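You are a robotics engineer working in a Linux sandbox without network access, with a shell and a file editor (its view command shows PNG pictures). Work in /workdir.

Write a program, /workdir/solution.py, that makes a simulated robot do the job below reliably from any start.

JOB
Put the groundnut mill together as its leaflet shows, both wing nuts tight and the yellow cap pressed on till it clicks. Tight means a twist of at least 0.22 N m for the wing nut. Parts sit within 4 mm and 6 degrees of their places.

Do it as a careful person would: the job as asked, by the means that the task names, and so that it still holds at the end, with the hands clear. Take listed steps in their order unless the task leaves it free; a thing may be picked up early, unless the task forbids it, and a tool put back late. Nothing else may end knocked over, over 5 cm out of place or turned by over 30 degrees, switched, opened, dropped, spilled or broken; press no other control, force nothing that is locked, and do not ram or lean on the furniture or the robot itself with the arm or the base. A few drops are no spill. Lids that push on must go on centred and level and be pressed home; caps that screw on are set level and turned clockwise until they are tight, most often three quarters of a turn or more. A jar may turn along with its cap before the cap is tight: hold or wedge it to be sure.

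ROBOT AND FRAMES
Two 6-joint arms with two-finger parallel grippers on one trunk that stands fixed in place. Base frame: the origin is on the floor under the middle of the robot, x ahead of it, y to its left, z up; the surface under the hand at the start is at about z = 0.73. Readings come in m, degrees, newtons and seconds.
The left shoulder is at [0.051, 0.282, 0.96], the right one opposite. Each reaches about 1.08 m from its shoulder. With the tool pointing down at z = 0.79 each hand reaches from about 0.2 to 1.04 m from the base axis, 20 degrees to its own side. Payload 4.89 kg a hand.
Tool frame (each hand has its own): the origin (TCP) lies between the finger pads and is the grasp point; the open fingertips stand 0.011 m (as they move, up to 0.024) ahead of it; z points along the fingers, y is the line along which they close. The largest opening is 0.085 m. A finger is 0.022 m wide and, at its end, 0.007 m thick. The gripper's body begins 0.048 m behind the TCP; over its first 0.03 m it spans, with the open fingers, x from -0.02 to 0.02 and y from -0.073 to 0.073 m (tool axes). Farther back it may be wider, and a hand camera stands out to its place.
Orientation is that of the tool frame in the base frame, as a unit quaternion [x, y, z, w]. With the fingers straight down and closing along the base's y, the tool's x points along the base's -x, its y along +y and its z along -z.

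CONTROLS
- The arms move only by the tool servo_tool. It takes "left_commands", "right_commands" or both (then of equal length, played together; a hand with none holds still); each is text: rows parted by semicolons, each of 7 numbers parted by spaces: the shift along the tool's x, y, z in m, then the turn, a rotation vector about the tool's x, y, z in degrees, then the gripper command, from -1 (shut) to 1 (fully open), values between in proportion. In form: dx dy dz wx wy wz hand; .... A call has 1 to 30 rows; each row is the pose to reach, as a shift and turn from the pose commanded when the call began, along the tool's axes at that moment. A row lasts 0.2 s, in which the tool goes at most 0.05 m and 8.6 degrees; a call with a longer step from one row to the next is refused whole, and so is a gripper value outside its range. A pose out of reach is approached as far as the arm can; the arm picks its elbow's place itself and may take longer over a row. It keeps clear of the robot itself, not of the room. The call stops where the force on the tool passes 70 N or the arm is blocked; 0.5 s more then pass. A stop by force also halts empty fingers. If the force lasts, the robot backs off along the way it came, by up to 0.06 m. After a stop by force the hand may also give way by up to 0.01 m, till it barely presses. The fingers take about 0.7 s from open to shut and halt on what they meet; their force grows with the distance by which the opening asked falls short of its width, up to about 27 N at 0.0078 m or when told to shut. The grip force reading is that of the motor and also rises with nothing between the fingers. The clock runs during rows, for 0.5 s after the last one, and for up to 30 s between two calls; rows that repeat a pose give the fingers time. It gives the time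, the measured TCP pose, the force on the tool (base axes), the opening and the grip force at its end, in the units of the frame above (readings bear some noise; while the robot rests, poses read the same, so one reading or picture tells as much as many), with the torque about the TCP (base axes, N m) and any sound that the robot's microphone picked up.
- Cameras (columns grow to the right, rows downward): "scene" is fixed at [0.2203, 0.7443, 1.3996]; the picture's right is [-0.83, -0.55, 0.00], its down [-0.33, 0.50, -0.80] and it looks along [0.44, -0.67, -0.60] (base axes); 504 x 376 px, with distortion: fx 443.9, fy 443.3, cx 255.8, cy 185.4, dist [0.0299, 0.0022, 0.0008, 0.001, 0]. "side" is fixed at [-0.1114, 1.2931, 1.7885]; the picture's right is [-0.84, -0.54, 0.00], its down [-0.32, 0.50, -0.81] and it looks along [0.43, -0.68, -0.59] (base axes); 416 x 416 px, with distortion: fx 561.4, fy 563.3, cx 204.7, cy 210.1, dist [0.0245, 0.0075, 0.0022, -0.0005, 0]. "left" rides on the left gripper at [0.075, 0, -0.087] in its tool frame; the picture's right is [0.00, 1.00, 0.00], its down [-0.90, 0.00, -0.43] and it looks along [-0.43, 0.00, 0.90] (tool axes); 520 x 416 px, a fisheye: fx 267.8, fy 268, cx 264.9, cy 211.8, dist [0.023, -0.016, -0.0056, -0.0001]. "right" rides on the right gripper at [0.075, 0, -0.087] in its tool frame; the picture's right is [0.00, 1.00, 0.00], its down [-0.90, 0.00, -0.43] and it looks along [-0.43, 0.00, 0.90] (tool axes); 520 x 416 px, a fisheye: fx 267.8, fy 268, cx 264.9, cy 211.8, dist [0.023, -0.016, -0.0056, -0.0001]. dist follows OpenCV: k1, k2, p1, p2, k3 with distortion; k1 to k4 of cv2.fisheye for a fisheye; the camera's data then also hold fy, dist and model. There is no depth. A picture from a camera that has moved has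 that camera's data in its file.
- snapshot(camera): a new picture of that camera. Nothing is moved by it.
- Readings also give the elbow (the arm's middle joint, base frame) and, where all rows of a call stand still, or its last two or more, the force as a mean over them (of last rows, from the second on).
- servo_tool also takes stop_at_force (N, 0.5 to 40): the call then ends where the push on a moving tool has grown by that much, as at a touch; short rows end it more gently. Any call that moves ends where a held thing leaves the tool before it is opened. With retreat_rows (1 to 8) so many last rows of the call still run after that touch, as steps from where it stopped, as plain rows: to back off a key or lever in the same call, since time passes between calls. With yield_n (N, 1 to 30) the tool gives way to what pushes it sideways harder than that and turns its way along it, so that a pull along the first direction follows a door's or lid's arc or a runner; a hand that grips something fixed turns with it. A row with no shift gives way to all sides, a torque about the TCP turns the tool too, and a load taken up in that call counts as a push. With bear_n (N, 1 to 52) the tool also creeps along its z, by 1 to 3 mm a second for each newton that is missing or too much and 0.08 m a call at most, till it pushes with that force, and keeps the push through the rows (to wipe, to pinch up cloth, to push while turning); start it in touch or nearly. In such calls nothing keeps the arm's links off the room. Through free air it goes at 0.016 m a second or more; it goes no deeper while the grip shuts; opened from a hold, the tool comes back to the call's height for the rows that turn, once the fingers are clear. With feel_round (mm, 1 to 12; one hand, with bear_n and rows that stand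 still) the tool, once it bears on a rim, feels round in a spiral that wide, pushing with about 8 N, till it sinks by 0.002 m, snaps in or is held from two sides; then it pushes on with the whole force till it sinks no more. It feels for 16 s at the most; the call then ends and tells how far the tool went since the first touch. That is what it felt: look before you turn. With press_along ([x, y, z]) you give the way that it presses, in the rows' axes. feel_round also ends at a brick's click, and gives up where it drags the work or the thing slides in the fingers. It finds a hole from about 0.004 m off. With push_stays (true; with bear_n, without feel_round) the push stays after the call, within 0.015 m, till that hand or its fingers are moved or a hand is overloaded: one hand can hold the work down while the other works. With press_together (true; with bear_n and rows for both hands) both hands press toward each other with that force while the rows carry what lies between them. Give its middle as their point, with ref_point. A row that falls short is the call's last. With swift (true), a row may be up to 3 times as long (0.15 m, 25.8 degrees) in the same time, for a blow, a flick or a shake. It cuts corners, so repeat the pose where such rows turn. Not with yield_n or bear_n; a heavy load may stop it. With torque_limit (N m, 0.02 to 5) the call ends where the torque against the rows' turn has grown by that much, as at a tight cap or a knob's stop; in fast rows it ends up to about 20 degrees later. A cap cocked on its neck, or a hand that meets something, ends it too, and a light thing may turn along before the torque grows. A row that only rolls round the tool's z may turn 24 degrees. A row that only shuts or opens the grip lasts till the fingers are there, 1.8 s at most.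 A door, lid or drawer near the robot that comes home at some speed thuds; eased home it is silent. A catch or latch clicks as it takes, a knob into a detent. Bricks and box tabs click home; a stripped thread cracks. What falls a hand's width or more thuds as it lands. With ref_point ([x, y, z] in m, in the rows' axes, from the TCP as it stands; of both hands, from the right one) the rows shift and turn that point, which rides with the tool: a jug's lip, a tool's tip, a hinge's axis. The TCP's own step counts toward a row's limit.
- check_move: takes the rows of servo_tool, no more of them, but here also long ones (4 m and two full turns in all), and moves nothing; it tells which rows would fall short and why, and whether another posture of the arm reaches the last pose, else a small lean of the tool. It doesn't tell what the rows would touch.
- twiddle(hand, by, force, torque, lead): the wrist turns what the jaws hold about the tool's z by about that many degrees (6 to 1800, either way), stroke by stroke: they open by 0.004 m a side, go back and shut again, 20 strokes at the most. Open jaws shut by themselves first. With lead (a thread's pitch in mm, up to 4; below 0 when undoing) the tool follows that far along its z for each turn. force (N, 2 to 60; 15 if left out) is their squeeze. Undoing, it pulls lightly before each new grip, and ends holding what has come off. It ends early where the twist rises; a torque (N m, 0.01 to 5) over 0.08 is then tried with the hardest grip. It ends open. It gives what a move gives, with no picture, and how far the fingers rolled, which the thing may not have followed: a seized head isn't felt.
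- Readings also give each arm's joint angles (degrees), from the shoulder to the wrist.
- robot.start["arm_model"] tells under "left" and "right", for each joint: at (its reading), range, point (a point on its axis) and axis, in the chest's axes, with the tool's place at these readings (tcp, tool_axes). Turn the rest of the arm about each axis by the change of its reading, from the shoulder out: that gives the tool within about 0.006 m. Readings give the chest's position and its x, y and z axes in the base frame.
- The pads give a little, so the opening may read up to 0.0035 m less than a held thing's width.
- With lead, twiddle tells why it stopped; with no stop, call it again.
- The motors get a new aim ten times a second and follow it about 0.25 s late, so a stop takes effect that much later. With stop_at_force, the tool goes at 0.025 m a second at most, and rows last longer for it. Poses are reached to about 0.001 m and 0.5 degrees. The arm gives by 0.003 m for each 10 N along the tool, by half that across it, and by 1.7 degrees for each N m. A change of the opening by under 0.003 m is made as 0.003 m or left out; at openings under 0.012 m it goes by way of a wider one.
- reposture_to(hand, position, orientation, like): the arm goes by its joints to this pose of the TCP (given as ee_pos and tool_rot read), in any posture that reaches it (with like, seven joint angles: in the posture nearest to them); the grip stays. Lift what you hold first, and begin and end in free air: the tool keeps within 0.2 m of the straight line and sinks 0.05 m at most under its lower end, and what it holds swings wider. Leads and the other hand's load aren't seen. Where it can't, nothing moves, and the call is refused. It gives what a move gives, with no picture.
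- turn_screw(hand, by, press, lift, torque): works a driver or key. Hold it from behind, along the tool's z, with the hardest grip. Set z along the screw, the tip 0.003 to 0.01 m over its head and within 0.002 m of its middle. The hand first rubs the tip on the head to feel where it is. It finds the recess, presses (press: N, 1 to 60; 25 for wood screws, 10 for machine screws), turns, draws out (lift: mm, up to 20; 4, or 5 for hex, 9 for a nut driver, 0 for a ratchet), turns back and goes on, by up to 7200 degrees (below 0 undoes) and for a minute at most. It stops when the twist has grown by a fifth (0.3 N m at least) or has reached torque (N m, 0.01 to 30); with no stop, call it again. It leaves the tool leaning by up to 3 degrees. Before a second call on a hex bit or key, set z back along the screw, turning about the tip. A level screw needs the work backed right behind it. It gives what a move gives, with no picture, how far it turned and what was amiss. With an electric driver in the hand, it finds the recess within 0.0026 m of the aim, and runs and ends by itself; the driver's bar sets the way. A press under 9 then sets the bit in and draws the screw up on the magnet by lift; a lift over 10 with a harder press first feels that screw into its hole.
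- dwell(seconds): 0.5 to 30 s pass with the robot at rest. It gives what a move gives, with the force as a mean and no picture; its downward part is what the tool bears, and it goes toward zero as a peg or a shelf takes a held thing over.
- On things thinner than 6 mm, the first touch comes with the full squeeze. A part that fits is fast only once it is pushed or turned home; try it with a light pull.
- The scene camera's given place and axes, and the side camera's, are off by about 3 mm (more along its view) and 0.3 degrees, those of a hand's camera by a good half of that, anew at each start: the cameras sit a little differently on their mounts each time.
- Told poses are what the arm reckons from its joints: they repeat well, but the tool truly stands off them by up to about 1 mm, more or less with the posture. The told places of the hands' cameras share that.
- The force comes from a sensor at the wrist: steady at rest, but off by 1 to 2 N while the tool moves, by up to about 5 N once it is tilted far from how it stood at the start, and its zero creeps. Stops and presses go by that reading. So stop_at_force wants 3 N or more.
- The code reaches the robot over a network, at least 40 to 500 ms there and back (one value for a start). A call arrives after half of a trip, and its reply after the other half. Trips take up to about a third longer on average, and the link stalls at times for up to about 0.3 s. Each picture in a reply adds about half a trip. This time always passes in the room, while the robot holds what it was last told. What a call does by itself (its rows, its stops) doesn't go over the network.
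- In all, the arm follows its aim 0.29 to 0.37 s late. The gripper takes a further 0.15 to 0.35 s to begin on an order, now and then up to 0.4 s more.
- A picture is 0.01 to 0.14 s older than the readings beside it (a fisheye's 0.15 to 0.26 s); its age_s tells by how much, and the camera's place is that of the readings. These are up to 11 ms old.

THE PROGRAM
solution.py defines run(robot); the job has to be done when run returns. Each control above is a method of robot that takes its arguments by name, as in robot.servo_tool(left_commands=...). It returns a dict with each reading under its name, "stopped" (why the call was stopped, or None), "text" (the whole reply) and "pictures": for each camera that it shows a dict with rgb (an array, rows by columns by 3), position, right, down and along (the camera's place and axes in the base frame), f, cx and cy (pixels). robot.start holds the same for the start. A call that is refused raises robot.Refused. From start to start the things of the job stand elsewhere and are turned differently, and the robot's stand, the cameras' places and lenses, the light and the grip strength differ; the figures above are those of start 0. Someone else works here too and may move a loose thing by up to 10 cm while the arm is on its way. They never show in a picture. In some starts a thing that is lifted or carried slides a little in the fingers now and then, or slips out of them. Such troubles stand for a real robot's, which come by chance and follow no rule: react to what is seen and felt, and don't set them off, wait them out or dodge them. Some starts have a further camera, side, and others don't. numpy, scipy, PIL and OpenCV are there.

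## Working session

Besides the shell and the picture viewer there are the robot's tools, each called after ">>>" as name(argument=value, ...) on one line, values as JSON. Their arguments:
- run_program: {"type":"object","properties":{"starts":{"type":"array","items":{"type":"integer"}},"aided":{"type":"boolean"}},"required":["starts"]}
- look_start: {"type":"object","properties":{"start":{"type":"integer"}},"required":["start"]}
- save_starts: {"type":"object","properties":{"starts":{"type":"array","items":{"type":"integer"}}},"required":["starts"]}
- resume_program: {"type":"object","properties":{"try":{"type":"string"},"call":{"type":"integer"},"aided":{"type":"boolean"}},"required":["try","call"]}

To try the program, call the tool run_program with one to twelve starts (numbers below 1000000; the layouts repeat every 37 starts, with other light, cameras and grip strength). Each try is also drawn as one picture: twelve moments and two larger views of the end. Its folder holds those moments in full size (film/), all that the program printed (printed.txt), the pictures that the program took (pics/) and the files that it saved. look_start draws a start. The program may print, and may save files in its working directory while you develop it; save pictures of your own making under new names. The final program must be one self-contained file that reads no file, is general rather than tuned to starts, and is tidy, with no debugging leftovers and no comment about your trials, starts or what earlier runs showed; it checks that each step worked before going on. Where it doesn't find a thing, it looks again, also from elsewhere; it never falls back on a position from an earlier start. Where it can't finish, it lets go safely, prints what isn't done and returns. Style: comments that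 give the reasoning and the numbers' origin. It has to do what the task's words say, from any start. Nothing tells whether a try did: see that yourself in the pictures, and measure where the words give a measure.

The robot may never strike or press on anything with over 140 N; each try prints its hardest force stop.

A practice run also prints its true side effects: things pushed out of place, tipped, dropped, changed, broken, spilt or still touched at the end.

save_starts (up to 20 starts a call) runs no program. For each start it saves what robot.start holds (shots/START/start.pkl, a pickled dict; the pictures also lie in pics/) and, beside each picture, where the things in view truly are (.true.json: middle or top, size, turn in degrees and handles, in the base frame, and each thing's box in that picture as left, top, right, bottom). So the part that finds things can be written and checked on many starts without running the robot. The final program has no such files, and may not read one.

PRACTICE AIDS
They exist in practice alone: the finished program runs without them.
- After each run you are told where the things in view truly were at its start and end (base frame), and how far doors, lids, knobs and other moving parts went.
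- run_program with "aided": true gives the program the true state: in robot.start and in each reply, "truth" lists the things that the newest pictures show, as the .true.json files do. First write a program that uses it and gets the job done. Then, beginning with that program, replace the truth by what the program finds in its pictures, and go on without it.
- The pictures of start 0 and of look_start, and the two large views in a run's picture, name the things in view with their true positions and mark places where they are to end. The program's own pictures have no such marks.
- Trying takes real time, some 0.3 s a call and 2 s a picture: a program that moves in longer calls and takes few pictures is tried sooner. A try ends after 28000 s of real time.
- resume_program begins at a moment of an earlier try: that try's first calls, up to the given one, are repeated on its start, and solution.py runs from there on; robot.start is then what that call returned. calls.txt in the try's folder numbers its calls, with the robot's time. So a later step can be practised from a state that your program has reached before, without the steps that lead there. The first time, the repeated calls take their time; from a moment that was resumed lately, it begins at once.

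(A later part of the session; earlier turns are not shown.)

```bash
cd /workdir && cat src/e_find.py src/b_parts.py; cat off.py; cat t_p.py
```

```text
# ---------------------------------------------------------------------------------- finding parts

CELL = 0.003
AREA = grid((0.38, -0.40, TABLE), (1.13, 0.66, TABLE), CELL)[:, :, 0]  # all that the two hands can reach of the table
LEVELS = np.arange(0.004, 0.085, 0.007)
BOARD = 0.012  # the top of the plate, the bridge and the spindle's holder, on which a part may stand


def colour_volume(views):
    """For each level and cell over the table, the share of the views that show each colour there."""
    total = np.zeros((len(LEVELS), *AREA.shape[:2], len(COLOURS) + 1), np.float32)
    for view in views:
        for level, z in zip(total, LEVELS):
            level += view.colours_at(AREA + z * UP)
    return total[..., :-1] / np.maximum(total[..., -1:], 2)


def rested(kind, turned, floor=TABLE):
    """The pose with the given turn at which a kind rests on a floor, its middle over the origin."""
    T = turned @ shift(*-(kind.low + kind.high) / 2)
    return shift(z=floor - apply(T, kind.rim_points)[:, 2].min()) @ T


@functools.cache
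def templates(kind, rest):
    """For each turn of one way to rest: the pose, and per level +weights inside the shape, -weights round it."""
    standing = abs(kind.rests[rest][2, 2]) > 0.99
    span = kind.period * (kind.period > 60) if standing else 360
    out = []
    for yaw in np.arange(0, max(span, 1), 10 if length(kind.high - kind.low) > 0.1 else 20):
        pose = rested(kind, turn(UP, yaw) @ kind.rests[rest], TABLE + BOARD * (kind is SPINDLE and standing))
        shape = Part(kind if rest else kind.coloured, pose)
        half = CELL * np.ceil(abs(apply(pose, kind.rim_points)[:, :2]).max(0) / CELL + 4.5) + 1e-6
        plan = grid(np.r_[-half, TABLE], np.r_[half, TABLE], CELL)[:, :, 0]
        inside = {k: ndimage.binary_fill_holes(shape.distance(plan + z * UP) < 0.0012) for k, z in enumerate(LEVELS)}
        inside = {k: s for k, s in inside.items() if s.any()}
        rings = {k: ndimage.binary_dilation(s, iterations=3) & ~ndimage.binary_dilation(s) for k, s in inside.items()}
        sizes = [sum(map(np.sum, masks.values())) for masks in (inside, rings)]
        out.append((pose, {k: inside[k] / sizes[0] - rings[k] / sizes[1] for k in inside}))
    return out


def candidates(kind, rest, volume, count):
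    """The places at which the kind's colour fills its shape best and lacks most round it."""
    volumes = [np.ascontiguousarray(volume[..., k]) for k, colour in enumerate(COLOURS) if colour.startswith(kind.colour)]
    poses, weights = zip(*templates(kind, rest))
    merits = np.array([np.max([sum(cv2.filter2D(v[k], -1, w) for k, w in levels.items()) for v in volumes], axis=0) for levels in weights])
    merit = merits.max(0)
    peaks = np.argwhere((merit == ndimage.maximum_filter(merit, 11)) & (merit > 0.12))
    peaks = sorted(map(tuple, peaks), key=lambda cell: -merit[cell])[:count]
    return [(merit[cell], Part(kind, shift(*AREA[cell][:2]) @ poses[merits[:, cell[0], cell[1]].argmax()])) for cell in peaks]


def best_views(part, views, count):
    """The nearest views that show the part's middle."""
    seen = [v for v in views if sample(v.unscreened, v.project(part.middle[None, None]))[0, 0] > 0.5]
    return sorted(seen, key=lambda v: length(v.eye - part.middle))[:count]


def rest_frame(part):
    """Level axes at the part's middle, x along its axis if it lies."""
    return shift(*part.middle) @ turn(UP, heading(part.pose[:3, 2]))


def end_for_end(part):
    return part.pose @ shift(z=part.kind.height) @ DOWN


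def is_standing(part):
    return abs(part.pose[2, 2]) > 0.97


def rest_play(part, size):
    """How a resting part may be off: a standing one stays plumb, a lying one may lean on something."""
    degrees = 1200 * size * min(2, 0.1 / length(part.kind.high - part.kind.low))
    if is_standing(part):
        return size, size, 0, 0, 0, degrees * (part.kind.period > 0)
    return size, size, size, 0, degrees, degrees


def colour_share(part, views, others=()):
    """The share of the part's body that has its colour in the views, where no other part explains that colour."""
    body = part.kind.skin
    if part.pose[2, 2] > 0.97:
        body = body[part.kind.coloured.distance(body) < 0.001]
    body = apply(part.pose, body[::1 + len(body) // 200])
    match = seen = 0
    for view in views:
        colours = view.colours_at(body[None])[0]
        behind = view.eye + (body - view.eye) * ((view.eye[2] - TABLE) / (view.eye[2] - body[:, 2]))[:, None]
        own = np.ones(len(body), bool)
        for other in others:
            if other.kind.colour == part.kind.colour:
                own &= ~other.hides(behind, view.eye)
        match, seen = match + colours[own, COLOURS.index(part.kind.colour)].sum(), seen + colours[:, -1].sum()
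    return match / (seen + 1)


def is_shown(part, views, support):
    """Whether a part is really there; edges alone can be matched by chance, and so can colour.

    The spindle's shaft mirrors the table, so that only its shoulders show clear edges.
    """
    return support > SEEN * (0.6 if part.kind is SPINDLE else 1) and colour_share(part, views) > 0.2


def neighbours(part, others, within=0.25):
    return [p for p in others if p is not part and length((p.middle - part.middle)[:2]) < within]


def fit_resting(part, views, others):
    """Fits a part to far views; where there may be a board under it, it is also tried on that."""
    def fitted(z):
        """The wide search can stray onto a shadow's edge, so the pose that the colour gives is also just refined."""
        tries = [(Part(part.kind, shift(z=z) @ part.pose), wide) for wide in (True, False)]
        return max(((fit(p, views, rest_play(p, 0.003), others, rest_frame(p), wide), p) for p, wide in tries), key=lambda f: f[0])

    def has_board(tried, within):
        return part.kind is SPACER and is_standing(part) or any(other.distance(np.r_[tried.middle[:2], TABLE + BOARD / 2]) < within for other in others)

    support, best = fitted(0)
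    if part.kind is not SPINDLE and has_board(part, 0.008):
        high_support, high = fitted(BOARD)
        if high_support > support and has_board(high, 0.001):
            support, best = high_support, high
    part.pose = best.pose
    return support


def find_holder(spindle, views):
    """The support for a holder under a standing spindle, and that holder."""
    tries = [Part(HOLDER, shift(*spindle.pose[:2, 3], TABLE) @ turn(UP, yaw)) for yaw in range(0, 90, 15)]
    return best_fit(tries, best_views(tries[0], views, 4), (0.0007, 0.0007, 0, 0, 0, 4), [spindle])


def look_alikes(part):
    """The poses that far views cannot tell from a toppled part's: end for end, leaning otherwise, or slid along a shaft."""
    if part.kind is SPINDLE:
        return [pose @ shift(z=z) for pose in (part.pose, end_for_end(part)) for z in np.linspace(-0.04, 0.04, 9)]
    frame, yaws = rest_frame(part), (0,) if part.kind is CAP else (0, 180)
    return [frame @ turn(UP, yaw) @ turn(Y, pitch) @ inverse(frame) @ part.pose for yaw in yaws for pitch in (0, 15, -15)]


def is_still_there(part, views, others):
    near, others, seen = best_views(part, views, 4), neighbours(part, others, 0.15), Part(part.kind, part.pose)
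    if len(near) < 2 or fit(seen, near, rest_play(part, 0.0015), others, rest_frame(part)) < 1.25 * SEEN:
        return False
    return colour_share(seen, near, others) > 0.35 and length(seen.middle - part.middle) < 0.003


def right_way_up(cap, views):
    """The cap's pose, turned over if the views have the dark hole at its other end."""
    evidence = 0.0
    for view, (end, sign) in itertools.product(views, ((cap.pose, -1), (end_for_end(cap), 1))):
        facing = -end[:3, 2] @ unit(view.eye - end[:3, 3])
        spots = apply(end, [[r * turn(UP, a)[:3, 0] for a in range(0, 360, 30)] for r in (0.0005, 0.002, 0.007)])
        red, green, _ = np.moveaxis(sample(view.rgb, view.project(spots)), -1, 0)
        if facing > 0.2 and view.colours_at(spots)[2, :, COLOURS.index('yellow')].mean() > 0.6:
            light = red + green
            evidence += sign * facing * (0.7 - light[:2].min() / np.median(light[2])) / length(view.eye - cap.middle)
    return end_for_end(cap) if evidence > 0 else cap.pose


def cover(part, surfaces):
    """The share of a part that has some surface over it, as a piece of something taller or a picture in the leaflet has."""
    over = surfaces[surfaces[:, 2] > part.skin[:, 2].max() + 0.025]
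    return (cKDTree(over[:, :2]).query(part.skin[::7, :2], distance_upper_bound=0.006)[0] < 1).mean()


def plausibility(part, volume, known):
    """Parts are laid out on bare wood, within about 0.35 m of the base."""
    x, y = np.rint((part.middle - AREA[0, 0])[:2] / CELL).astype(int)
    cells = np.s_[max(x - 30, 0):x + 31, max(y - 30, 0):y + 31]
    away = cKDTree(part.skin[:, :2]).query(AREA[cells][..., :2])[0]
    ring = (away > 0.008) & (away < 0.03)
    for other in neighbours(part, known, 0.15):
        ring &= cKDTree(other.skin[:, :2]).query(AREA[cells][..., :2])[0] > 0.008
    covered = volume[0][cells][..., COLOURS.index('dark in shade'):].max(-1)[ring].sum() / (ring.sum() + 1)
    return -0.3 * covered - sum(max(0, length((part.middle - p.middle)[:2]) - 0.35) for p in known if p.kind is BASE)


def overlaps(part, others):
    most = 0.4 if part.kind is SPINDLE else 0.08  # far views place a fallen spindle only roughly on what it lies across
    return any((other.distance(part.skin) < -0.001).mean() > most for other in neighbours(part, others, 0.15))


def find_parts(kinds, views, known, surfaces, toppled=False, last_seen=(), doubt=lambda part: 0):
    """The best match in the views for each of the kinds; those that nothing matches are left out.

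    Spacers are also sought lying, and so is everything if it may have toppled. Real parts score over 0.4
    and chance matches mostly under 0.3; a part that is hidden now keeps the place where it was last seen.
    """
    def matches(kind, first, last):
        for rest in range(len(kind.rests) if kind is SPACER or toppled else 1):
            for merit, part in candidates(kind, rest, volume, last)[first:]:
                near, others = best_views(part, views, 4), neighbours(part, known + found, 0.15)
                covered = 0 if kind in (BASE, PLATE, BRIDGE) else np.clip(3 * cover(part, surfaces) - 0.3, 0, 1)
                if len(near) > 1 and colour_share(part, near, others) > 0.1:
                    score = fit_resting(part, near, others) + 0.4 * merit - 0.05 * (rest > 0) - 0.3 * covered
                    if kind is SPINDLE and not rest and score > 0.2:
                        score += find_holder(part, views)[0] - 0.35  # it can stand nowhere else
                    yield score + plausibility(part, volume, known + found) - doubt(part), part, near

    def worth(match):
        score, part, near = match
        return score * (min(1, 0.1 + 1.5 * colour_share(part, near, known + found)) if near else 1) * (not overlaps(part, known + found))

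    volume, found = colour_volume(views), []
    for kind in dict.fromkeys(kinds):
        few, widened = 6 + 2 * kinds.count(kind), False
        pool = [*((0.3, part, None) for part in last_seen if part.kind is kind), *matches(kind, 0, few)]
        for _ in range(kinds.count(kind)):
            # Other things of its colour, such as the lids of jars, can fill all of the first places.
            if not widened and max(map(worth, pool), default=0) < 0.4:
                pool, widened = [*pool, *matches(kind, few, few + 20)], True
            scores = list(map(worth, pool))
            if max(scores, default=0) > 0.2:
                found.append(pool.pop(np.argmax(scores))[1])
                found[-1].score = max(scores), sorted(scores)[-2] if len(scores) > 1 else 0  #dbg
    return found


# ------------------------------------------------------------------------------------------ parts
# Sizes were measured on the parts, with the hand cameras and the fingers' opening.

POSTS = (-0.068, 0.068)
ON_SIDE, UPSIDE_DOWN = (Y, 90), (Y, 180)


def bar(hub, bore, arm):
    """The plate and the bridge: a ring with two arms that end in eyes for the posts."""
    z = (0.0003, 0.0114)
    return [Round(hub, z, bore), Box((bore + 0.002, 0.060), (-arm, arm), z), Box((-0.060, -bore - 0.002), (-arm, arm), z),
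            *[Round(0.0128, z, 0.0044, x) for x in POSTS]]


BASE = Kind('base', 'red', 180, [Box((-0.0873, 0.0873), (-0.0573, 0.0573), (0, 0.0122)), Round(0.0203, (0.0122, 0.043), 0.011),
                                 *[Round(0.0035, (0.0122, 0.1864), x=x) for x in POSTS]],
            coloured=Box((-0.0875, 0.0875), (-0.0575, 0.0575), (0.006, 0.014)))
PAN = Kind('pan', 'steel', 0, [Round((0.0494, 0.050), (0, 0.0337), 0.0466), Round(0.048, (0, 0.003), 0.021),
                               Round(0.0235, (0, 0.0262), 0.0209)], [UPSIDE_DOWN], Round(0.050, (0.028, 0.035)))
BUSH = Kind('bush', 'yellow', 0, [Round(0.010, (0, 0.0343), 0.0063), Round((0.0153, 0.0159), (0.026, 0.0354), 0.0076)],
            [(Y, 77), UPSIDE_DOWN])
SPINDLE = Kind('spindle', 'steel', 60, [Round(0.0058, (0, 0.034)), Round(0.0128, (0.0345, 0.040)),
                                        Round(0.0066, (0.040, 0.173), hexagon=True), Round(0.0046, (0.173, 0.191), hexagon=True),
                                        Round(0.0029, (0.191, 0.2008))],
               [(Y, a) for a in (93, 83, 73, 103, 113)], Round(0.013, (0.038, 0.043)))
BURR = Kind('burr', 'dark', 60, [Round(0.029, (0.0003, 0.0147), 0.0067, hex_bore=True)])
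WORM = Kind('worm', 'steel', 60, [Round((0.0115, 0.0105), (0.001, 0.0395), 0.0067, hex_bore=True)], [ON_SIDE])
SPACER = Kind('spacer', 'dark', 0, [Round(0.0087, (0, 0.0638), 0.0044)], [ON_SIDE, (Y, 70)])
PLATE = Kind('plate', 'red', 180, bar(0.0357, 0.018, 0.0098))
HOPPER = Kind('hopper', 'steel', 0, [Round(0.0152, (0, 0.009), 0.014), Round((0.0152, 0.044), (0.009, 0.047), (0.014, 0.0412)),
                                     Round(0.0441, (0.047, 0.0598), 0.0412)], [(Y, 59), UPSIDE_DOWN], Round(0.0445, (0.050, 0.061)))
BRIDGE = Kind('bridge', 'blue', 180, bar(0.0158, 0.0083, 0.0089))
NUT = Kind('wing nut', 'yellow', 180, [Round(0.0085, (0, 0.0098), 0.004), Box((-0.0194, -0.010), (-0.0019, 0.0019), (0.007, 0.0173)),
                                       Box((0.010, 0.0194), (-0.0019, 0.0019), (0.007, 0.0173))], [(X, 125), UPSIDE_DOWN])
CRANK = Kind('crank', 'dark', 360, [Round(0.013, (0, 0.0164), 0.0046, hex_bore=True), Box((0.010, 0.096), (-0.0076, 0.0076), (0, 0.0063)),
                                    Round(0.011, (0.0063, 0.058), x=0.0855)], [(X, 92), (X, -92)],
             Shape(Round(0.013, (0, 0.016)), Box((0, 0.075), (-0.007, 0.007), (0, 0.006))))
CAP = Kind('cap', 'yellow', 0, [Round(0.0109, (0, 0.012), 0.003), Round(0.0109, (0.012, 0.0172))], [ON_SIDE, UPSIDE_DOWN])
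# The board in which the spindle stands, with a peg for a spacer at each corner.
HOLDER = Kind('holder', None, 90, [Box((-0.061, 0.061), (-0.061, 0.061), (0, 0.012)), Round(0.0157, (0.012, 0.040), 0.0065),
                                   *[Box(x, y, (0.012, 0.028)) for x, y in itertools.product([(-0.047, -0.041), (0.041, 0.047)], repeat=2)]])
"""offline Job from a checkpoint"""
from dev import *
def job_at(run,call):
    S=pickle.load(open(f'/workdir/runs/{run}/states.pkl','rb'))[call]
    arms,parts={n:Arm.__new__(Arm) for n in('left','right')},{}
    def thaw(o):
        if isinstance(o,tuple) and o and isinstance(o[0],str):
            if o[0]=='#kind': return BYNAME[o[1]]
            if o[0]=='#arm': return arms[o[1]]
            p=parts.setdefault(o[1],Part(BYNAME[o[2]],o[3])); p.studied=o[4]; return p
        return type(o)(thaw(x) for x in o) if isinstance(o,(list,set)) else o
    for d in S['arms']: vars(arms[d['name']]).update({k:thaw(v) for k,v in d.items()})
    job=Job.__new__(Job); vars(job).update({k:thaw(v) for k,v in S['job'].items()}); return job
def staging(job,part,keep=()):
    return plan_staging(job.grips(part,rough=True),part,job.relief(part),job.relief(part,also=[*keep,*job.future_mill()]),job.area)
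def say(p):
    if not p: return 'none'
    g=p.grip; T=p.goal@inverse(g.held.pose)
    return '%s cost %.1f/%.1f tilt %.0f->%.0f roll %.0f->%.0f w %.3f goal %s lean %.0f'%(g.arm.name,g.cost,p.cost,180-lean(g.pose),180-lean(T),g.arm.posture(g.pose)[2],g.arm.posture(T)[2],g.width,Part(g.held.kind,p.goal).middle,lean(p.goal))
def top_map(job,name='a',extra=()):
    r=job.relief(); h=r.tops[0][260:800,260:980]; im=cv2.applyColorMap((np.sqrt(np.clip((h-TABLE)/0.25,0,1))*255).astype(np.uint8),cv2.COLORMAP_TURBO)[...,::-1].copy()
    for a,b in job.area.convex_hull: cv2.line(im,*[tuple(int(v) for v in ((job.area.points[k]-r.CORNER)/r.CELL-260)[::-1]) for k in(a,b)],(255,255,255),1)
    for pts in extra:
        x,y=r.cells(pts); im[np.clip(x-260,0,539),np.clip(y-260,0,719)]=255
    save(name,np.ascontiguousarray(im[::-1,::-1]))
def first_job(run):
    job=job_at(run,0); sv=[r for r in records(run) if r['tag']=='survey'][0]
    V=[view_of(run,n,'keep') for n in sv['views']]
    for name in ('left','right'): calibrate([v for v in V if v.arm.name==name])
    job.surveys=1; job.take_stock(V); job.active=job.arms[1]; return job
def zoom_map(job,centre,name='a',extra=(),half=0.1):
    r=job.relief(); c=r.cells(np.array([centre])); n=int(half/r.CELL); x,y=c[0][0],c[1][0]
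    h=r.tops[0][x-n:x+n,y-n:y+n]; im=cv2.applyColorMap((np.sqrt(np.clip((h-TABLE)/0.15,0,1))*255).astype(np.uint8),cv2.COLORMAP_TURBO)[...,::-1].copy()
    im=cv2.resize(im,None,fx=5,fy=5,interpolation=cv2.INTER_NEAREST)
    for pts in extra:
        for p in pts: cv2.circle(im,tuple(int(v) for v in (((p[:2]-r.CORNER)/r.CELL-(x-n,y-n))*5)[::-1]),1,(255,255,255),-1)
    save(name,np.ascontiguousarray(im[::-1,::-1]))
from off import *
job=job_at('043_start423',53); S,L=pickle.load(open('/tmp/j423.pkl','rb')); job.surfaces=S[:len(S)//4]-0.004*X; job.loose=parts_of(L)
sp=[p for p in job.loose if p.kind is SPACER and not is_standing(p)][0]
sp.pose=shift(0.8192,-0.2478)@rested(SPACER,turn(UP,118)@turn(Y,90))
r=job.relief(sp)
for z in (0.054,0.059,0.064):
 for dy in (0,-15,15):
  for gap in (0.004,):
    out=[]
    for pitch in (0,-8,-15,-22,-30):
        x,y,zz=apply(sp.pose,(0,0,z)); T=grip_pose((x,y,TABLE+0.002),heading(sp.pose[:3,2])+dy,pitch,0.018)
        P=apply(T,hand_points(round(0.018+2*gap+0.003*(dy!=0),3))); h=r.height(P,TIGHT)-P[:,2]; bad=h>-0.0005
        out.append('%d:%d%s'%(pitch,bad.sum(),'' if not bad.any() else '(z%.0f-%.0f)'%(1e3*(P[bad,2].min()-TABLE),1e3*(P[bad,2].max()-TABLE))))
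    print(z,dy,gap,*out)
T=grip_pose((*apply(sp.pose,(0,0,0.059))[:2],TABLE+0.002),heading(sp.pose[:3,2]),-15,0.018); P=apply(T,hand_points(0.026))
zoom_map(job,sp.middle,extra=[P[P[:,2]<TABLE+0.07]])
```

```bash
cd /workdir && ls runs/043_start423 | head -20; ls runs/043_start423/film | head -30; ls v | head -50; cat src/y_debug.py
```

```text
calls.txt
film
film.png
log.txt
pics
printed.txt
records.pkl
solution.py
states.pkl
v001.pkl
v002.pkl
v003.pkl
v004.pkl
v005.pkl
v006.pkl
v007.pkl
v008.pkl
v009.pkl
v010.pkl
v011.pkl
00_0s.png
01_48s.png
02_90s.png
03_199s.png
04_316s.png
05_509s.png
06_707s.png
07_975s.png
08_1205s.png
09_1485s.png
10_1734s.png
11_2037s.png
a.png
b.png
c.png
leaf.png
left.png
m0.png
m1.png
m2.png
plan.png
right.png
scene.png
show.png
side.png
sides.png
tops.png
w.png


# ---- development only
import pickle, resource, time, traceback, types
np.set_printoptions(precision=4, suppress=True, linewidth=250)
LOG = open('log.txt', 'w')
DBG = dict(t=0.0, n=0, truth=[], records=[], calls=0)
NAMES = {'base': 'mill base', 'pan': 'paste pan', 'bush': 'spindle bush', 'spindle': 'mill spindle', 'burr': 'grinding burr', 'worm': 'feed worm',
         'spacer': 'post spacer', 'plate': 'grinding plate', 'hopper': 'mill hopper', 'bridge': 'mill bridge', 'wing nut': 'wing nut',
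         'crank': 'mill crank', 'cap': 'spindle cap'}


def log(*a):
    print('%6.1f' % DBG['t'], *a, file=LOG, flush=True)


def note_call(arm, steps, options, reply):
    DBG['t'] = reply['time_s']; DBG['calls'] += 1
    extra = [l[:150] for l in reply['text'].split('\n') if not l.startswith(('left_', 'right_', 'chest', 'time_s', 'left joints', 'right joints', 'stops so far'))]
    extra = ['F' if 'as much as was asked' in e else e for e in extra]
    log('   .', DBG['calls'] + DBG['n'], arm.name[0], len(steps), arm.pose[:3, 3], 'roll %.1f tilt %.1f' % (arm.posture(arm.pose)[2], 180 - lean(arm.pose)), 'w %.4f' % arm.opening,
        'F', reply[arm.name + '_force'], 'tw %.2f' % arm.twist, list(options), extra or '')


def note_view(arm, reply):
    view = View(reply['pictures'][arm.name], arm)
    DBG['n'] += 1
    view.id, view.truth = DBG['n'], reply.get('truth') or []
    pic = dict(reply['pictures'][arm.name]); pic['rgb'] = cv2.imencode('.png', pic['rgb'])[1]
    pickle.dump(dict(pic=pic, arm=arm.name, pose=arm.pose, opening=arm.opening, mount=arm.mount, truth=view.truth), open('v%03d.pkl' % view.id, 'wb'))
    return view


def versus(part, views):
    c = [t for v in views for t in v.truth if t['name'] == NAMES.get(part.kind.name)]
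    if not c:
        return ''
    t = min(c, key=lambda t: length(part.middle - t['centre']))
    yaw = ' yaw %.1f' % wrap(heading(part.pose[:3, 0]) - t['yaw'], part.kind.period) if part.kind.period else ''
    return 'ERR %s%s tilt %s/%.1f' % (((part.middle - t['centre']) * 1000).round(1), yaw, t['tilt'], lean(part.pose))


def note(tag, **k):
    part, views, msg = k.get('part'), k.get('views', []), ''
    if part is not None:
        msg += '%s %s' % (part.kind.name, part.middle)
    if 'support' in k:
        msg += ' sup %.2f' % k['support']
    if 'before' in k:
        d = part.middle - Part(part.kind, k['before']).middle
        if 'arm' in k:
            d = d @ k['arm'].pose[:3, :3]
        R = part.pose[:3, :3] @ k['before'][:3, :3].T
        msg += ' moved %s rot %s' % ((d * 1000).round(1), (Rotation.from_matrix(R).as_rotvec(degrees=True) @ (k['arm'].pose[:3, :3] if 'arm' in k else np.eye(3))).round(1))
    if part is not None and views:
        msg += ' ' + versus(part, views)
    if tag == 'plan':
        p = k['plan']; g = p.grip; T = p.goal @ inverse(g.held.pose)
        msg += ' %s cost %.1f/%.1f tilt %.0f->%.0f roll %.0f->%.0f rise %.3f goal %s' % (g.arm.name, g.cost, p.cost, 180 - lean(g.pose), 180 - lean(T), g.arm.posture(g.pose)[2], g.arm.posture(T)[2], p.rise, p.goal[:3, 3])
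    if tag == 'survey':
        DBG['survey'] = [types.SimpleNamespace(truth=v.truth) for v in views]
    if tag == 'found':
        job = k['job']
        for p in job.parts:
            msg += '\n          %s %s lean %.0f %s' % (p.kind.name, p.middle, lean(p.pose), versus(p, DBG['survey']))
        msg += '\n          hemmed ' + str([(p.kind.name, p.middle.round(3)) for p in job.hemmed_in])
        DBG['job'] = job
    for key in ('why', 'miss', 'colour', 'foot', 'through', 'turned', 'zero', 'clicked', 'top'):
        if key in k:
            msg += ' %s %s' % (key, round(k[key], 4) if isinstance(k[key], float) else k[key])
    log(tag.upper(), msg, [v.id for v in views][:4] or '', 'cpu %.0f' % time.process_time())
    job = DBG.get('job')
    DBG['records'].append(dict(tag=tag, t=DBG['t'], views=[v.id for v in views], part=part and (part.kind.name, part.pose), before=k.get('before'), support=k.get('support'), extra={a: b for a, b in k.items() if isinstance(b, (float, str, bool))},
                               mill=job and [(p.kind.name, p.pose) for p in job.mill], loose=job and [(p.kind.name, p.pose) for p in job.loose + job.holder],
                               surfaces=job.surfaces.astype(np.float32) if tag == 'found' else None))


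RESUME = None
DEFAULTS = {}
STOP_AT = None
STATES = {}


def freeze(o):
    if isinstance(o, Kind): return ('#kind', o.name)
    if isinstance(o, Part): return ('#part', id(o), o.kind.name, o.pose.copy(), o.studied)
    if isinstance(o, Arm): return ('#arm', o.name)
    if isinstance(o, (list, set)): return type(o)(freeze(x) for x in o)
    return copy.deepcopy(o) if isinstance(o, np.random.Generator) else o


def checkpoint(job, step):
    calls = DBG['calls'] + DBG['n']
    STATES[calls] = dict(job={k: freeze(v) if k != 'first_look' else ([], []) for k, v in vars(job).items()}, step=step.__name__, dbg={k: DBG[k] for k in ('t', 'n', 'calls')},
                         arms=[{k: freeze(v) for k, v in vars(a).items() if k != 'robot'} for a in job.arms])
    if STOP_AT is not None and job.done >= STOP_AT:
        raise GiveUp('test ends')
    if step.__name__ == 'recover' or len(job.mill) <= job.done + 1 or job.seat.kind in (NUT, CAP):
        log('STEP', calls, step.__name__, job.done, job.seat.kind.name)


def resumed(job, step):
    return getattr(job, RESUME['step']) if RESUME else step


real_init = Job.__init__


def thawing_init(job, robot):
    if not RESUME:
        return real_init(job, robot)
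    kinds = {k.name: k for k in globals().values() if isinstance(k, Kind)}
    arms, parts = {n: Arm.__new__(Arm) for n in ('left', 'right')}, {}

    def thaw(o):
        if isinstance(o, tuple) and o and isinstance(o[0], str):
            if o[0] == '#kind': return kinds[o[1]]
            if o[0] == '#arm': return arms[o[1]]
            p = parts.setdefault(o[1], Part(kinds[o[2]], o[3])); p.studied = o[4]
            return p
        return type(o)(thaw(x) for x in o) if isinstance(o, (list, set)) else o
    for d in RESUME['arms']:
        vars(arms[d['name']]).update({k: thaw(v) for k, v in d.items()}, robot=robot)
    vars(job).update({k: thaw(v) for k, v in RESUME['job'].items()})
    DBG.update(RESUME['dbg'], job=job, survey=[])
    views = []
    for d in RESUME['first'][0]:
        d['pic']['rgb'] = cv2.imdecode(d['pic']['rgb'], 1)
        views.append(View(d['pic'], arms[d['arm']]))
        views[-1].hand = Part(gripper(d['opening']), d['pose'])
    job.first_look = views, [Part(kinds[n], T) for n, T in RESUME['first'][1]]
    for k, v in DEFAULTS.items():
        vars(job).setdefault(k, v)


Job.__init__ = thawing_init
real_run = run


def run(robot):
    try:
        real_run(robot)
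    except BaseException:
        log(traceback.format_exc())
        print(traceback.format_exc()[-600:])
    pickle.dump(DBG['records'], open('records.pkl', 'wb'))
    pickle.dump(STATES, open('states.pkl', 'wb'))
    log('END', resource.getrusage(0).ru_maxrss // 1024, 'MB')
```

View /workdir/runs/043_start423/film.png

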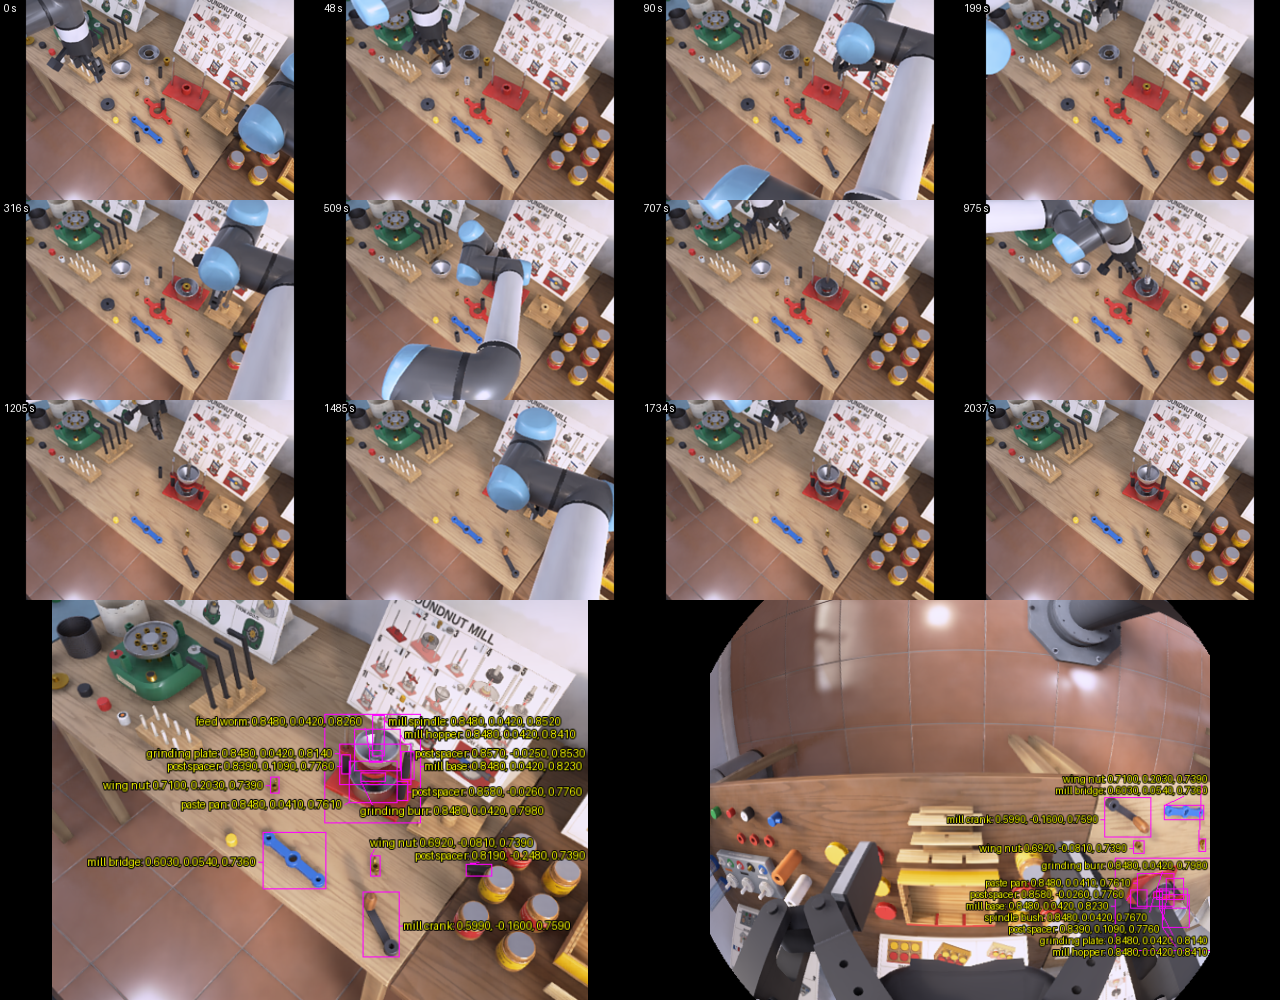

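```bash
cd /workdir && python3 t_p.py; cat src/d_view.py | sed -n 1,233p
```

```text
0.054 0 0.004 0:95(z2-79) -8:34(z9-66) -15:15(z8-58) -22:13(z9-28) -30:28(z9-93)
0.054 -15 0.004 0:36(z3-79) -8:12(z6-58) -15:7(z8-23) -22:7(z11-24) -30:6(z11-22)
0.054 15 0.004 0:235(z3-79) -8:154(z3-69) -15:100(z3-65) -22:65(z6-63) -30:43(z9-58)
0.059 0 0.004 0:41(z2-69) -8:15(z2-61) -15:8(z2-18) -22:9(z7-95) -30:33(z10-93)
0.059 -15 0.004 0:10(z3-55) -8:1(z12-12) -15:1(z8-8) -22:1(z11-11) -30:2(z14-92)
0.059 15 0.004 0:144(z3-79) -8:92(z3-65) -15:51(z3-66) -22:31(z3-63) -30:22(z3-37)
0.064 0 0.004 0:30(z2-63) -8:20(z2-12) -15:16(z2-11) -22:31(z2-96) -30:48(z2-97)
0.064 -15 0.004 0:19(z3-55) -8:12(z3-12) -15:10(z3-12) -22:7(z3-11) -30:18(z7-95)
0.064 15 0.004 0:108(z3-69) -8:53(z3-65) -15:32(z3-57) -22:25(z3-20) -30:20(z3-22)


# --------------------------------------------------------------------------------------- pictures

class Part:
    """A shape at a pose."""

    def __init__(self, kind, pose):
        self.kind, self.pose = kind, pose
        self.studied = False  # seen from close by

    @property
    def middle(self):
        return apply(self.pose, (self.kind.low + self.kind.high) / 2)

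    @property
    def skin(self):
        return apply(self.pose, self.kind.skin)

    def distance(self, points):
        return self.kind.distance(apply(inverse(self.pose), points))

    def hides(self, points, eye):
        back = inverse(self.pose)
        return self.kind.hides(apply(back, points), apply(back, eye))


def camera_pose(picture):
    T = shift(*picture['position'])
    u, _, v = np.linalg.svd(np.column_stack([picture[k] for k in ('right', 'down', 'along')]))
    T[:3, :3] = u @ v
    return T


def sample(image, pixels):
    """The image's values at pixels (an array of rows by columns by 2); 0 outside it."""
    return cv2.remap(image, pixels.astype(np.float32), None, cv2.INTER_LINEAR)


COLOURS = ('dark', 'steel', 'dark in shade', 'steel in shade', 'red', 'blue', 'yellow')


class View:
    """A picture from a hand camera."""

    def __init__(self, picture, arm):
        self.arm = arm
        self.focal, self.centre = np.array([picture['f'], picture['fy']]), np.array([picture['cx'], picture['cy']])
        self.bend = np.r_[picture['dist'][3::-1], 1]
        self.hand = Part(gripper(arm.opening), arm.pose)
        self.rgb = cv2.GaussianBlur(picture['rgb'].astype(np.float32), (0, 0), 0.6)

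    @property
    def pose(self):
        """Taken from the tool's reading, not the picture's own: then what that reading is off by cancels in a grip."""
        return self.hand.pose @ self.arm.mount

    @property
    def eye(self):
        return self.pose[:3, 3]

    def project(self, points):
        p = apply(inverse(self.pose), points)
        r = length(p[..., :2]) + 1e-12
        angle = np.minimum(np.arctan2(r, p[..., 2]), 1.4)
        return self.centre + self.focal * p[..., :2] * (angle * np.polyval(self.bend, angle ** 2) / r)[..., None]

    def shows(self, pixels):
        """The fisheye's picture is a circle of about 1.04 rad, cut by the sensor's sides."""
        size = np.array(self.rgb.shape[1::-1])
        return (length((pixels - self.centre) / self.focal) < 1.0) & np.all((pixels > 4) & (pixels < size - 5), axis=-1)

    def unscreened(self):
        """1 at the pixels that show the room, 0 at the fingers and outside the lens's circle."""
        rows, columns = self.rgb.shape[:2]
        pixels = np.stack(np.meshgrid(np.arange(2, columns, 4), np.arange(2, rows, 4)), -1)
        angles = (pixels - self.centre) / self.focal
        rays = np.dstack([angles * np.sinc(length(angles) / np.pi)[..., None], np.cos(length(angles))])
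        screened = self.hand.hides(apply(self.pose, 0.25 * rays.reshape(-1, 3)), self.eye).reshape(rays.shape[:2])
        free = ndimage.binary_erosion(~screened, iterations=2, border_value=1) & self.shows(pixels)
        return cv2.resize(free.astype(np.float32), (columns, rows), interpolation=cv2.INTER_NEAREST)

    def colours(self):
        """How well each pixel matches each of COLOURS (0 to 255), and last whether it shows the room.

        Light and colour cast change, so colours are taken relative to the table's wood in the same picture.
        """
        table = self.project(grid((0.58, -0.1, TABLE), (0.92, 0.45, TABLE), 0.006)[:, :, 0])
        seen = sample(self.unscreened, table) > 0.5
        if seen.sum() > 300:
            self.arm.wood = np.median(sample(self.rgb, table)[seen], axis=0)
        r, g, b = np.moveaxis(np.log((self.rgb + 8) / (self.arm.wood + 8)), -1, 0)
        light, cool = (r + g + b) / 3, b - r

        def ramp(value, zero, one):
            return np.clip((value - zero) / (one - zero), 0, 1)

        # Each ramp spans the gap between the wood and the parts of that colour. Wood in deep shade can pass for
        # dark or steel, so these have a second ramp, further out.
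        blue = ramp(cool, 0.7, 1.0)
        match = {'red': ramp(r - g, 0.2, 0.4), 'blue': blue,
                 'yellow': ramp(g - b - np.maximum(r - g, 0) / 2, 0.12, 0.3),
                 'dark': ramp(cool - 0.6 * light, 0.25, 0.5) * ramp(light, 0.15, -0.1) * ramp(cool, -0.08, 0.12) * (1 - blue),
                 'steel': ramp(cool, 0.12, 0.28) * ramp(light, -0.7, -0.4) * (1 - blue)}
        match['dark in shade'] = match['dark'] * ramp(cool - 0.6 * light, 0.5, 0.8)
        match['steel in shade'] = match['steel'] * ramp(cool, 0.27, 0.42)
        return np.dstack([np.rint(255 * m * self.unscreened).astype(np.uint8) for m in (*map(match.get, COLOURS), 1)])

    def colours_at(self, points):
        return sample(self.colours, self.project(points)) / np.float32(255)

    def screen(self, part):
        """From now on the view tells nothing about what lies behind the part."""
        cv2.fillConvexPoly(self.unscreened, cv2.convexHull(self.project(part.skin).astype(np.int32)), 0)
        self.colours[self.unscreened == 0] = 0


STEP = 0.5  # px between the samples across an edge
CLEAR_EDGE = 8.0  # grey levels per px: well over wood grain and noise, well under a part's outline
SEEN = 0.2  # least share of a part's edges that the pictures show where the part really is


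class Edges:
    """A part's visible edges in some views, with how sharply each picture changes across them."""

    def __init__(self, part, views, others=(), reach=3.0):
        self.offsets = np.arange(-reach, reach + STEP / 2, STEP)
        self.none = np.empty((0, 3)), np.empty((0, 3)), np.empty((0, len(self.offsets)))
        self.points, self.slopes, self.profiles = map(np.vstack, zip(self.none, *[self.read(part, view, others) for view in views]))

    def read(self, part, view, others):
        eye = apply(inverse(part.pose), view.eye)
        local, directions = part.kind.edges(eye)
        points, directions = apply(part.pose, local), directions @ part.pose[:3, :3].T
        pixels = view.project(points)
        along = view.project(points + 1e-4 * directions) - pixels
        k = np.flatnonzero(view.shows(pixels) & (length(along) * length(points - view.eye) > 1e-4 * 0.3 * view.focal[0]))
        for screen in (view.hand, part, *others):
            k = k[~screen.hides(points[k], view.eye)]
        if not len(k):
            return self.none
        points, pixels, along = points[k], pixels[k], unit(along[k])
        across = along[:, ::-1] * (1, -1)
        slopes = np.stack([((view.project(points + 1e-4 * e) - pixels) * across).sum(1) / 1e-4 for e in np.eye(3)], 1)
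        line = pixels[:, None] + self.offsets[:, None] * across[:, None]

        def change(way):
            return length(sample(view.rgb, line + 0.7 * way[:, None]) - sample(view.rgb, line - 0.7 * way[:, None])) / 2.4

        # An edge that runs another way than the model's changes the picture along the model's edge, too.
        return points, slopes, np.maximum(change(across) - 0.7 * change(along), 0)

    def motion(self, frame):
        """px that each edge moves across itself per metre and radian of a step in the given frame."""
        axes = frame[:3, :3]
        return np.hstack([self.slopes @ axes, np.cross(self.points - frame[:3, 3], self.slopes) @ axes])

    def peaks(self):
        """For each edge the offset (px) of the nearest sharp change in the picture, and its weight (0 to 1)."""
        p = self.profiles
        before, at, after = p[:, :-2], p[:, 1:-1], p[:, 2:]
        weight = at ** 2 / (at ** 2 + CLEAR_EDGE ** 2) * ((at > before) & (at >= after))
        k = np.argmax(weight * np.exp(-self.offsets[1:-1] ** 2 / 4), axis=1)
        before, at, after, weight = (a[np.arange(len(k)), k] for a in (before, at, after, weight))
        return self.offsets[1:-1][k] + STEP * (after - before) / np.maximum(4 * at - 2 * before - 2 * after, 1e-6) * (weight > 0), weight

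    def support(self):
        """The share of the edges that the pictures show where the model has them."""
        offset, weight = self.peaks()
        return (weight * np.exp(-offset ** 2 / 2)).sum() / (len(weight) + 8)


def solve(motion, offset, weight):
    """Robust least squares for a step, in units of its expected size."""
    step = np.zeros(motion.shape[1])
    for tolerance in (2.0, 1.2, 0.8, 0.6):
        w = weight / (1 + ((motion @ step - offset) / tolerance) ** 2) ** 2
        step = np.linalg.solve(motion.T @ (w[:, None] * motion) + np.eye(len(step)), motion.T @ (w * offset))
    return step


def search(edges, motion):
    """The step that puts most edges on sharp changes: random steps, drawn ever closer round the best."""
    random = np.random.default_rng(0)
    every = slice(None, None, 1 + len(motion) // 500)
    motion, profiles = motion[every], edges.profiles[every]
    profiles = profiles ** 2 / (profiles ** 2 + (1.5 * CLEAR_EDGE) ** 2)
    mean, spread = np.zeros(motion.shape[1]), np.eye(motion.shape[1])
    for blur in (1.5, 1.0, 0.6, 0.4):
        smooth = ndimage.gaussian_filter1d(profiles, blur / STEP, axis=1)
        steps = np.vstack([mean, random.multivariate_normal(mean, spread, 700)])
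        k = np.clip(np.rint((steps @ motion.T - edges.offsets[0]) / STEP).astype(int), 0, len(edges.offsets) - 1)
        merit = smooth[np.arange(len(motion)), k].mean(1) - 0.002 * (steps ** 2).sum(1)
        best = steps[np.argsort(-merit)[:40]]
        mean, spread = best[:5].mean(0), np.cov(best.T) + 1e-4 * np.eye(len(mean))
    return mean


def fit(part, views, play, others=(), frame=None, wide=True):
    """Moves the part to where the views show its edges, and returns their support.

    play is the expected size of the shifts along, and the turns about, the axes of frame
    (level axes at the part's middle, if none is given).
    """
    frame = shift(*part.middle) if frame is None else frame
    play = np.r_[play[:3], np.radians(play[3:])]
    free = np.flatnonzero(play)
    for stage in ('search', 'refine', 'refine')[not wide:]:
        edges = Edges(part, views, others, 12.0 if stage == 'search' else 3.0)
        if len(edges.points) < 12:
            return 0.0
        motion = (edges.motion(frame) * play)[:, free]
        step = np.zeros(6)
        step[free] = search(edges, motion) if stage == 'search' else solve(motion, *edges.peaks())
        moved = nudge(frame, step * play)
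        part.pose, frame = moved @ inverse(frame) @ part.pose, moved
    return Edges(part, views, others).support()


def best_fit(tries, *arguments):
    """Fits each of the tries; returns the best support and its part."""
    return max(((fit(part, *arguments), part) for part in tries), key=lambda result: result[0])


def calibrate(views):
    """Corrects an arm's camera mount by where it sees its own open fingers, which are alike in all the views."""
    view = copy.copy(views[0])
    view.rgb, view.hand = np.median([v.rgb for v in views], axis=0), Part(FINGER_EDGES, view.hand.pose)
    fingers = Part(FINGER_EDGES, view.hand.pose)
    if fit(fingers, [view], (0.002, 0.002, 0.002, 0, 0, 0), frame=view.pose) > SEEN:
        view.arm.mount = inverse(fingers.pose) @ view.pose
```

View /workdir/v/a.png

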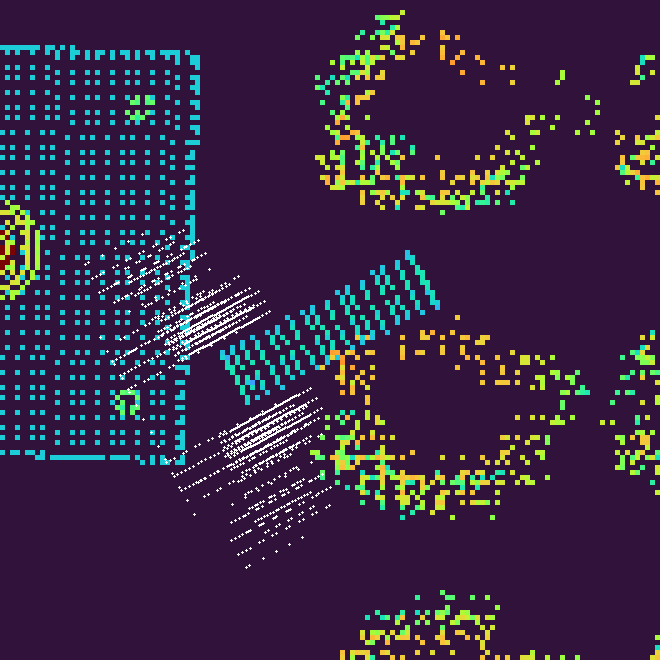

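```bash
cd /workdir && cat t_a.py dev.py | head -80; grep -n "SURVEY" runs/043_start423/log.txt | head
```

```text
from dev import *
import sys
def show(run,ids,name='a',parts=None,n=3):
    ims=[]
    for i in ids:
        v=view_of(run,i); im=np.ascontiguousarray(v.rgb.clip(0,255).astype(np.uint8))
        for p in (parts or {}).get(i,[]):
            e=Edges(p,[v])
            for u in v.project(e.points)[::2]: cv2.circle(im,tuple(np.round(u).astype(int)),0,(0,255,0),-1)
        ims.append(im[::-1,::-1])
    return ims
def last_parts(run,ids):
    out={}
    for r in records(run):
        if r['part'] and r['tag'] in('toppled','refit','load','seated'):
            for i in r['views']: out[i]=[Part(BYNAME[r['part'][0]],r['part'][1])]
    return out
if __name__=='__main__':
    ims=[]
    for a in sys.argv[1:]:
        run,ids=a.split(':'); ids=list(map(int,ids.split(',')))
        ims+=show(run,ids,parts=last_parts(run,ids))
    save('a',tile(ims,3))
import sys,pickle,glob,time,json
def source(upto='x'):
    return ''.join(open(f).read() for f in sorted(glob.glob('/workdir/src/*.py')) if f.split('/')[-1][0]<=upto)
def note(*a,**k): pass
exec(compile(source(),'solution','exec'))
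from cam import save,tile,load
np.set_printoptions(precision=4,suppress=True,linewidth=200)
KINDS={'mill base':BASE,'paste pan':PAN,'spindle bush':BUSH,'mill spindle':SPINDLE,'grinding burr':BURR,'feed worm':WORM,'post spacer':SPACER,'grinding plate':PLATE,'mill hopper':HOPPER,'mill bridge':BRIDGE,'wing nut':NUT,'mill crank':CRANK,'spindle cap':CAP}
def true_pose(t):
    k=KINDS[t['name']]; mid=(k.low+k.high)/2
    T=shift(*t['centre'])@turn(UP,t['yaw'])
    if t['tilt']>5: return T@turn(Y,t['tilt'])@shift(*-mid)
    T=T@shift(*-mid); T[2,3]=t['foot_top_z'][0]
    return T
def all_truth(ds):
    out={}
    for d in ds:
        for t in d['truth'] or []:
            if t['name'] in KINDS: out[(t['name'],tuple(t['centre']))]=t
    return list(out.values())
class FakeArm:
    def __init__(s,name):
        s.name=name; s.wood=np.array([165,125,108.]); s.opening=0.085; s.mount_error=np.eye(4)
        s.mount=np.eye(4); a=unit(np.array([-0.4305,0,0.9026])); s.mount[:3,:3]=np.c_[Y,np.cross(a,Y),a]; s.mount[:3,3]=[0.0751,0,-0.0877]
def survey_data(start,run='023'):
    ds=[load(f'{run}_start{start}/'[:-1]+'','s%02d'%k) if 0 else pickle.load(open(f'/workdir/runs/{run}_start{start}/s%02d.pkl'%k,'rb')) for k in range(16)]
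    arms=[FakeArm('left'),FakeArm('right')]
    views=[]
    for k,d in enumerate(ds):
        a=arms[k//8]; a.pose=shift(*d['p']); a.pose[:3,:3]=Rotation.from_quat(d['q']).as_matrix(); views.append(View(d['pic'],a))
    return views,all_truth(ds),arms
STARTS=[1,2,3,5,6,8,15,16,18,25,29,36]
def draw(parts,view,focus=None,size=400,gamma=1,others=()):
    pts=[]
    for p in parts:
        e=Edges(p,[view],others); 
        if len(e.points): pts.append(view.project(e.points))
    if not pts: return np.zeros((size,size,3),np.uint8)
    uv=np.vstack(pts); c=(uv.min(0)+uv.max(0))/2; half=max((uv.max(0)-uv.min(0)).max()/2+6,12)
    s=size/(2*half); M=np.array([[s,0,size/2-s*c[0]],[0,s,size/2-s*c[1]]])
    im=cv2.warpAffine(view.rgb,M,(size,size),flags=cv2.INTER_CUBIC); im=(255*(im.clip(0,255)/255)**gamma).astype(np.uint8)
    for u in uv@M[:,:2].T+M[:,2]: cv2.circle(im,tuple(np.round(u).astype(int)),1,(0,255,0),-1)
    return np.ascontiguousarray(im[::-1,::-1])
ARMS={}
def view_of(run,n,error=None):
    d=pickle.load(open(f'/workdir/runs/{run}/v%03d.pkl'%n,'rb')); pic=d['pic']; pic['rgb']=cv2.imdecode(pic['rgb'],1)
    a=ARMS.setdefault((run,d['arm']),FakeArm(d['arm'])); a.pose=d['pose']; a.opening=d['opening']
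    if 'mount' in d and error!='keep': a.mount=d['mount']
    v=View(pic,a); v.truth=d['truth']; v.id=n; return v
def records(run): return pickle.load(open(f'/workdir/runs/{run}/records.pkl','rb'))
BYNAME={k.name:k for k in [*KINDS.values(),HOLDER]}
def parts_of(l): return [Part(BYNAME[n],T) for n,T in l or []]
NAMES={k.name:n for n,k in KINDS.items()}
def truth_of(part,views):
    c=[t for v in views for t in v.truth if t['name']==NAMES.get(part.kind.name)]
    return min(c,key=lambda t:length(part.middle-t['centre'])) if c else None
def calibrate_run(run):
31:  92.2 SURVEY  [1, 2, 3, 4] cpu 2
162: 376.4 SURVEY  [38, 39, 40, 41] cpu 33
284: 638.9 SURVEY  [74, 75, 76, 77] cpu 68
343: 762.9 SURVEY  [99, 100, 101, 102] cpu 83
439: 949.3 SURVEY  [131, 132, 133, 134] cpu 98
644:1345.9 SURVEY  [181, 182, 183, 184] cpu 115
705:1461.9 SURVEY  [207, 208, 209, 210] cpu 123
762:1565.6 SURVEY  [233, 234, 235, 236] cpu 131
821:1671.0 SURVEY  [259, 260, 261, 262] cpu 139
882:1788.2 SURVEY  [285, 286, 287, 288] cpu 148
```

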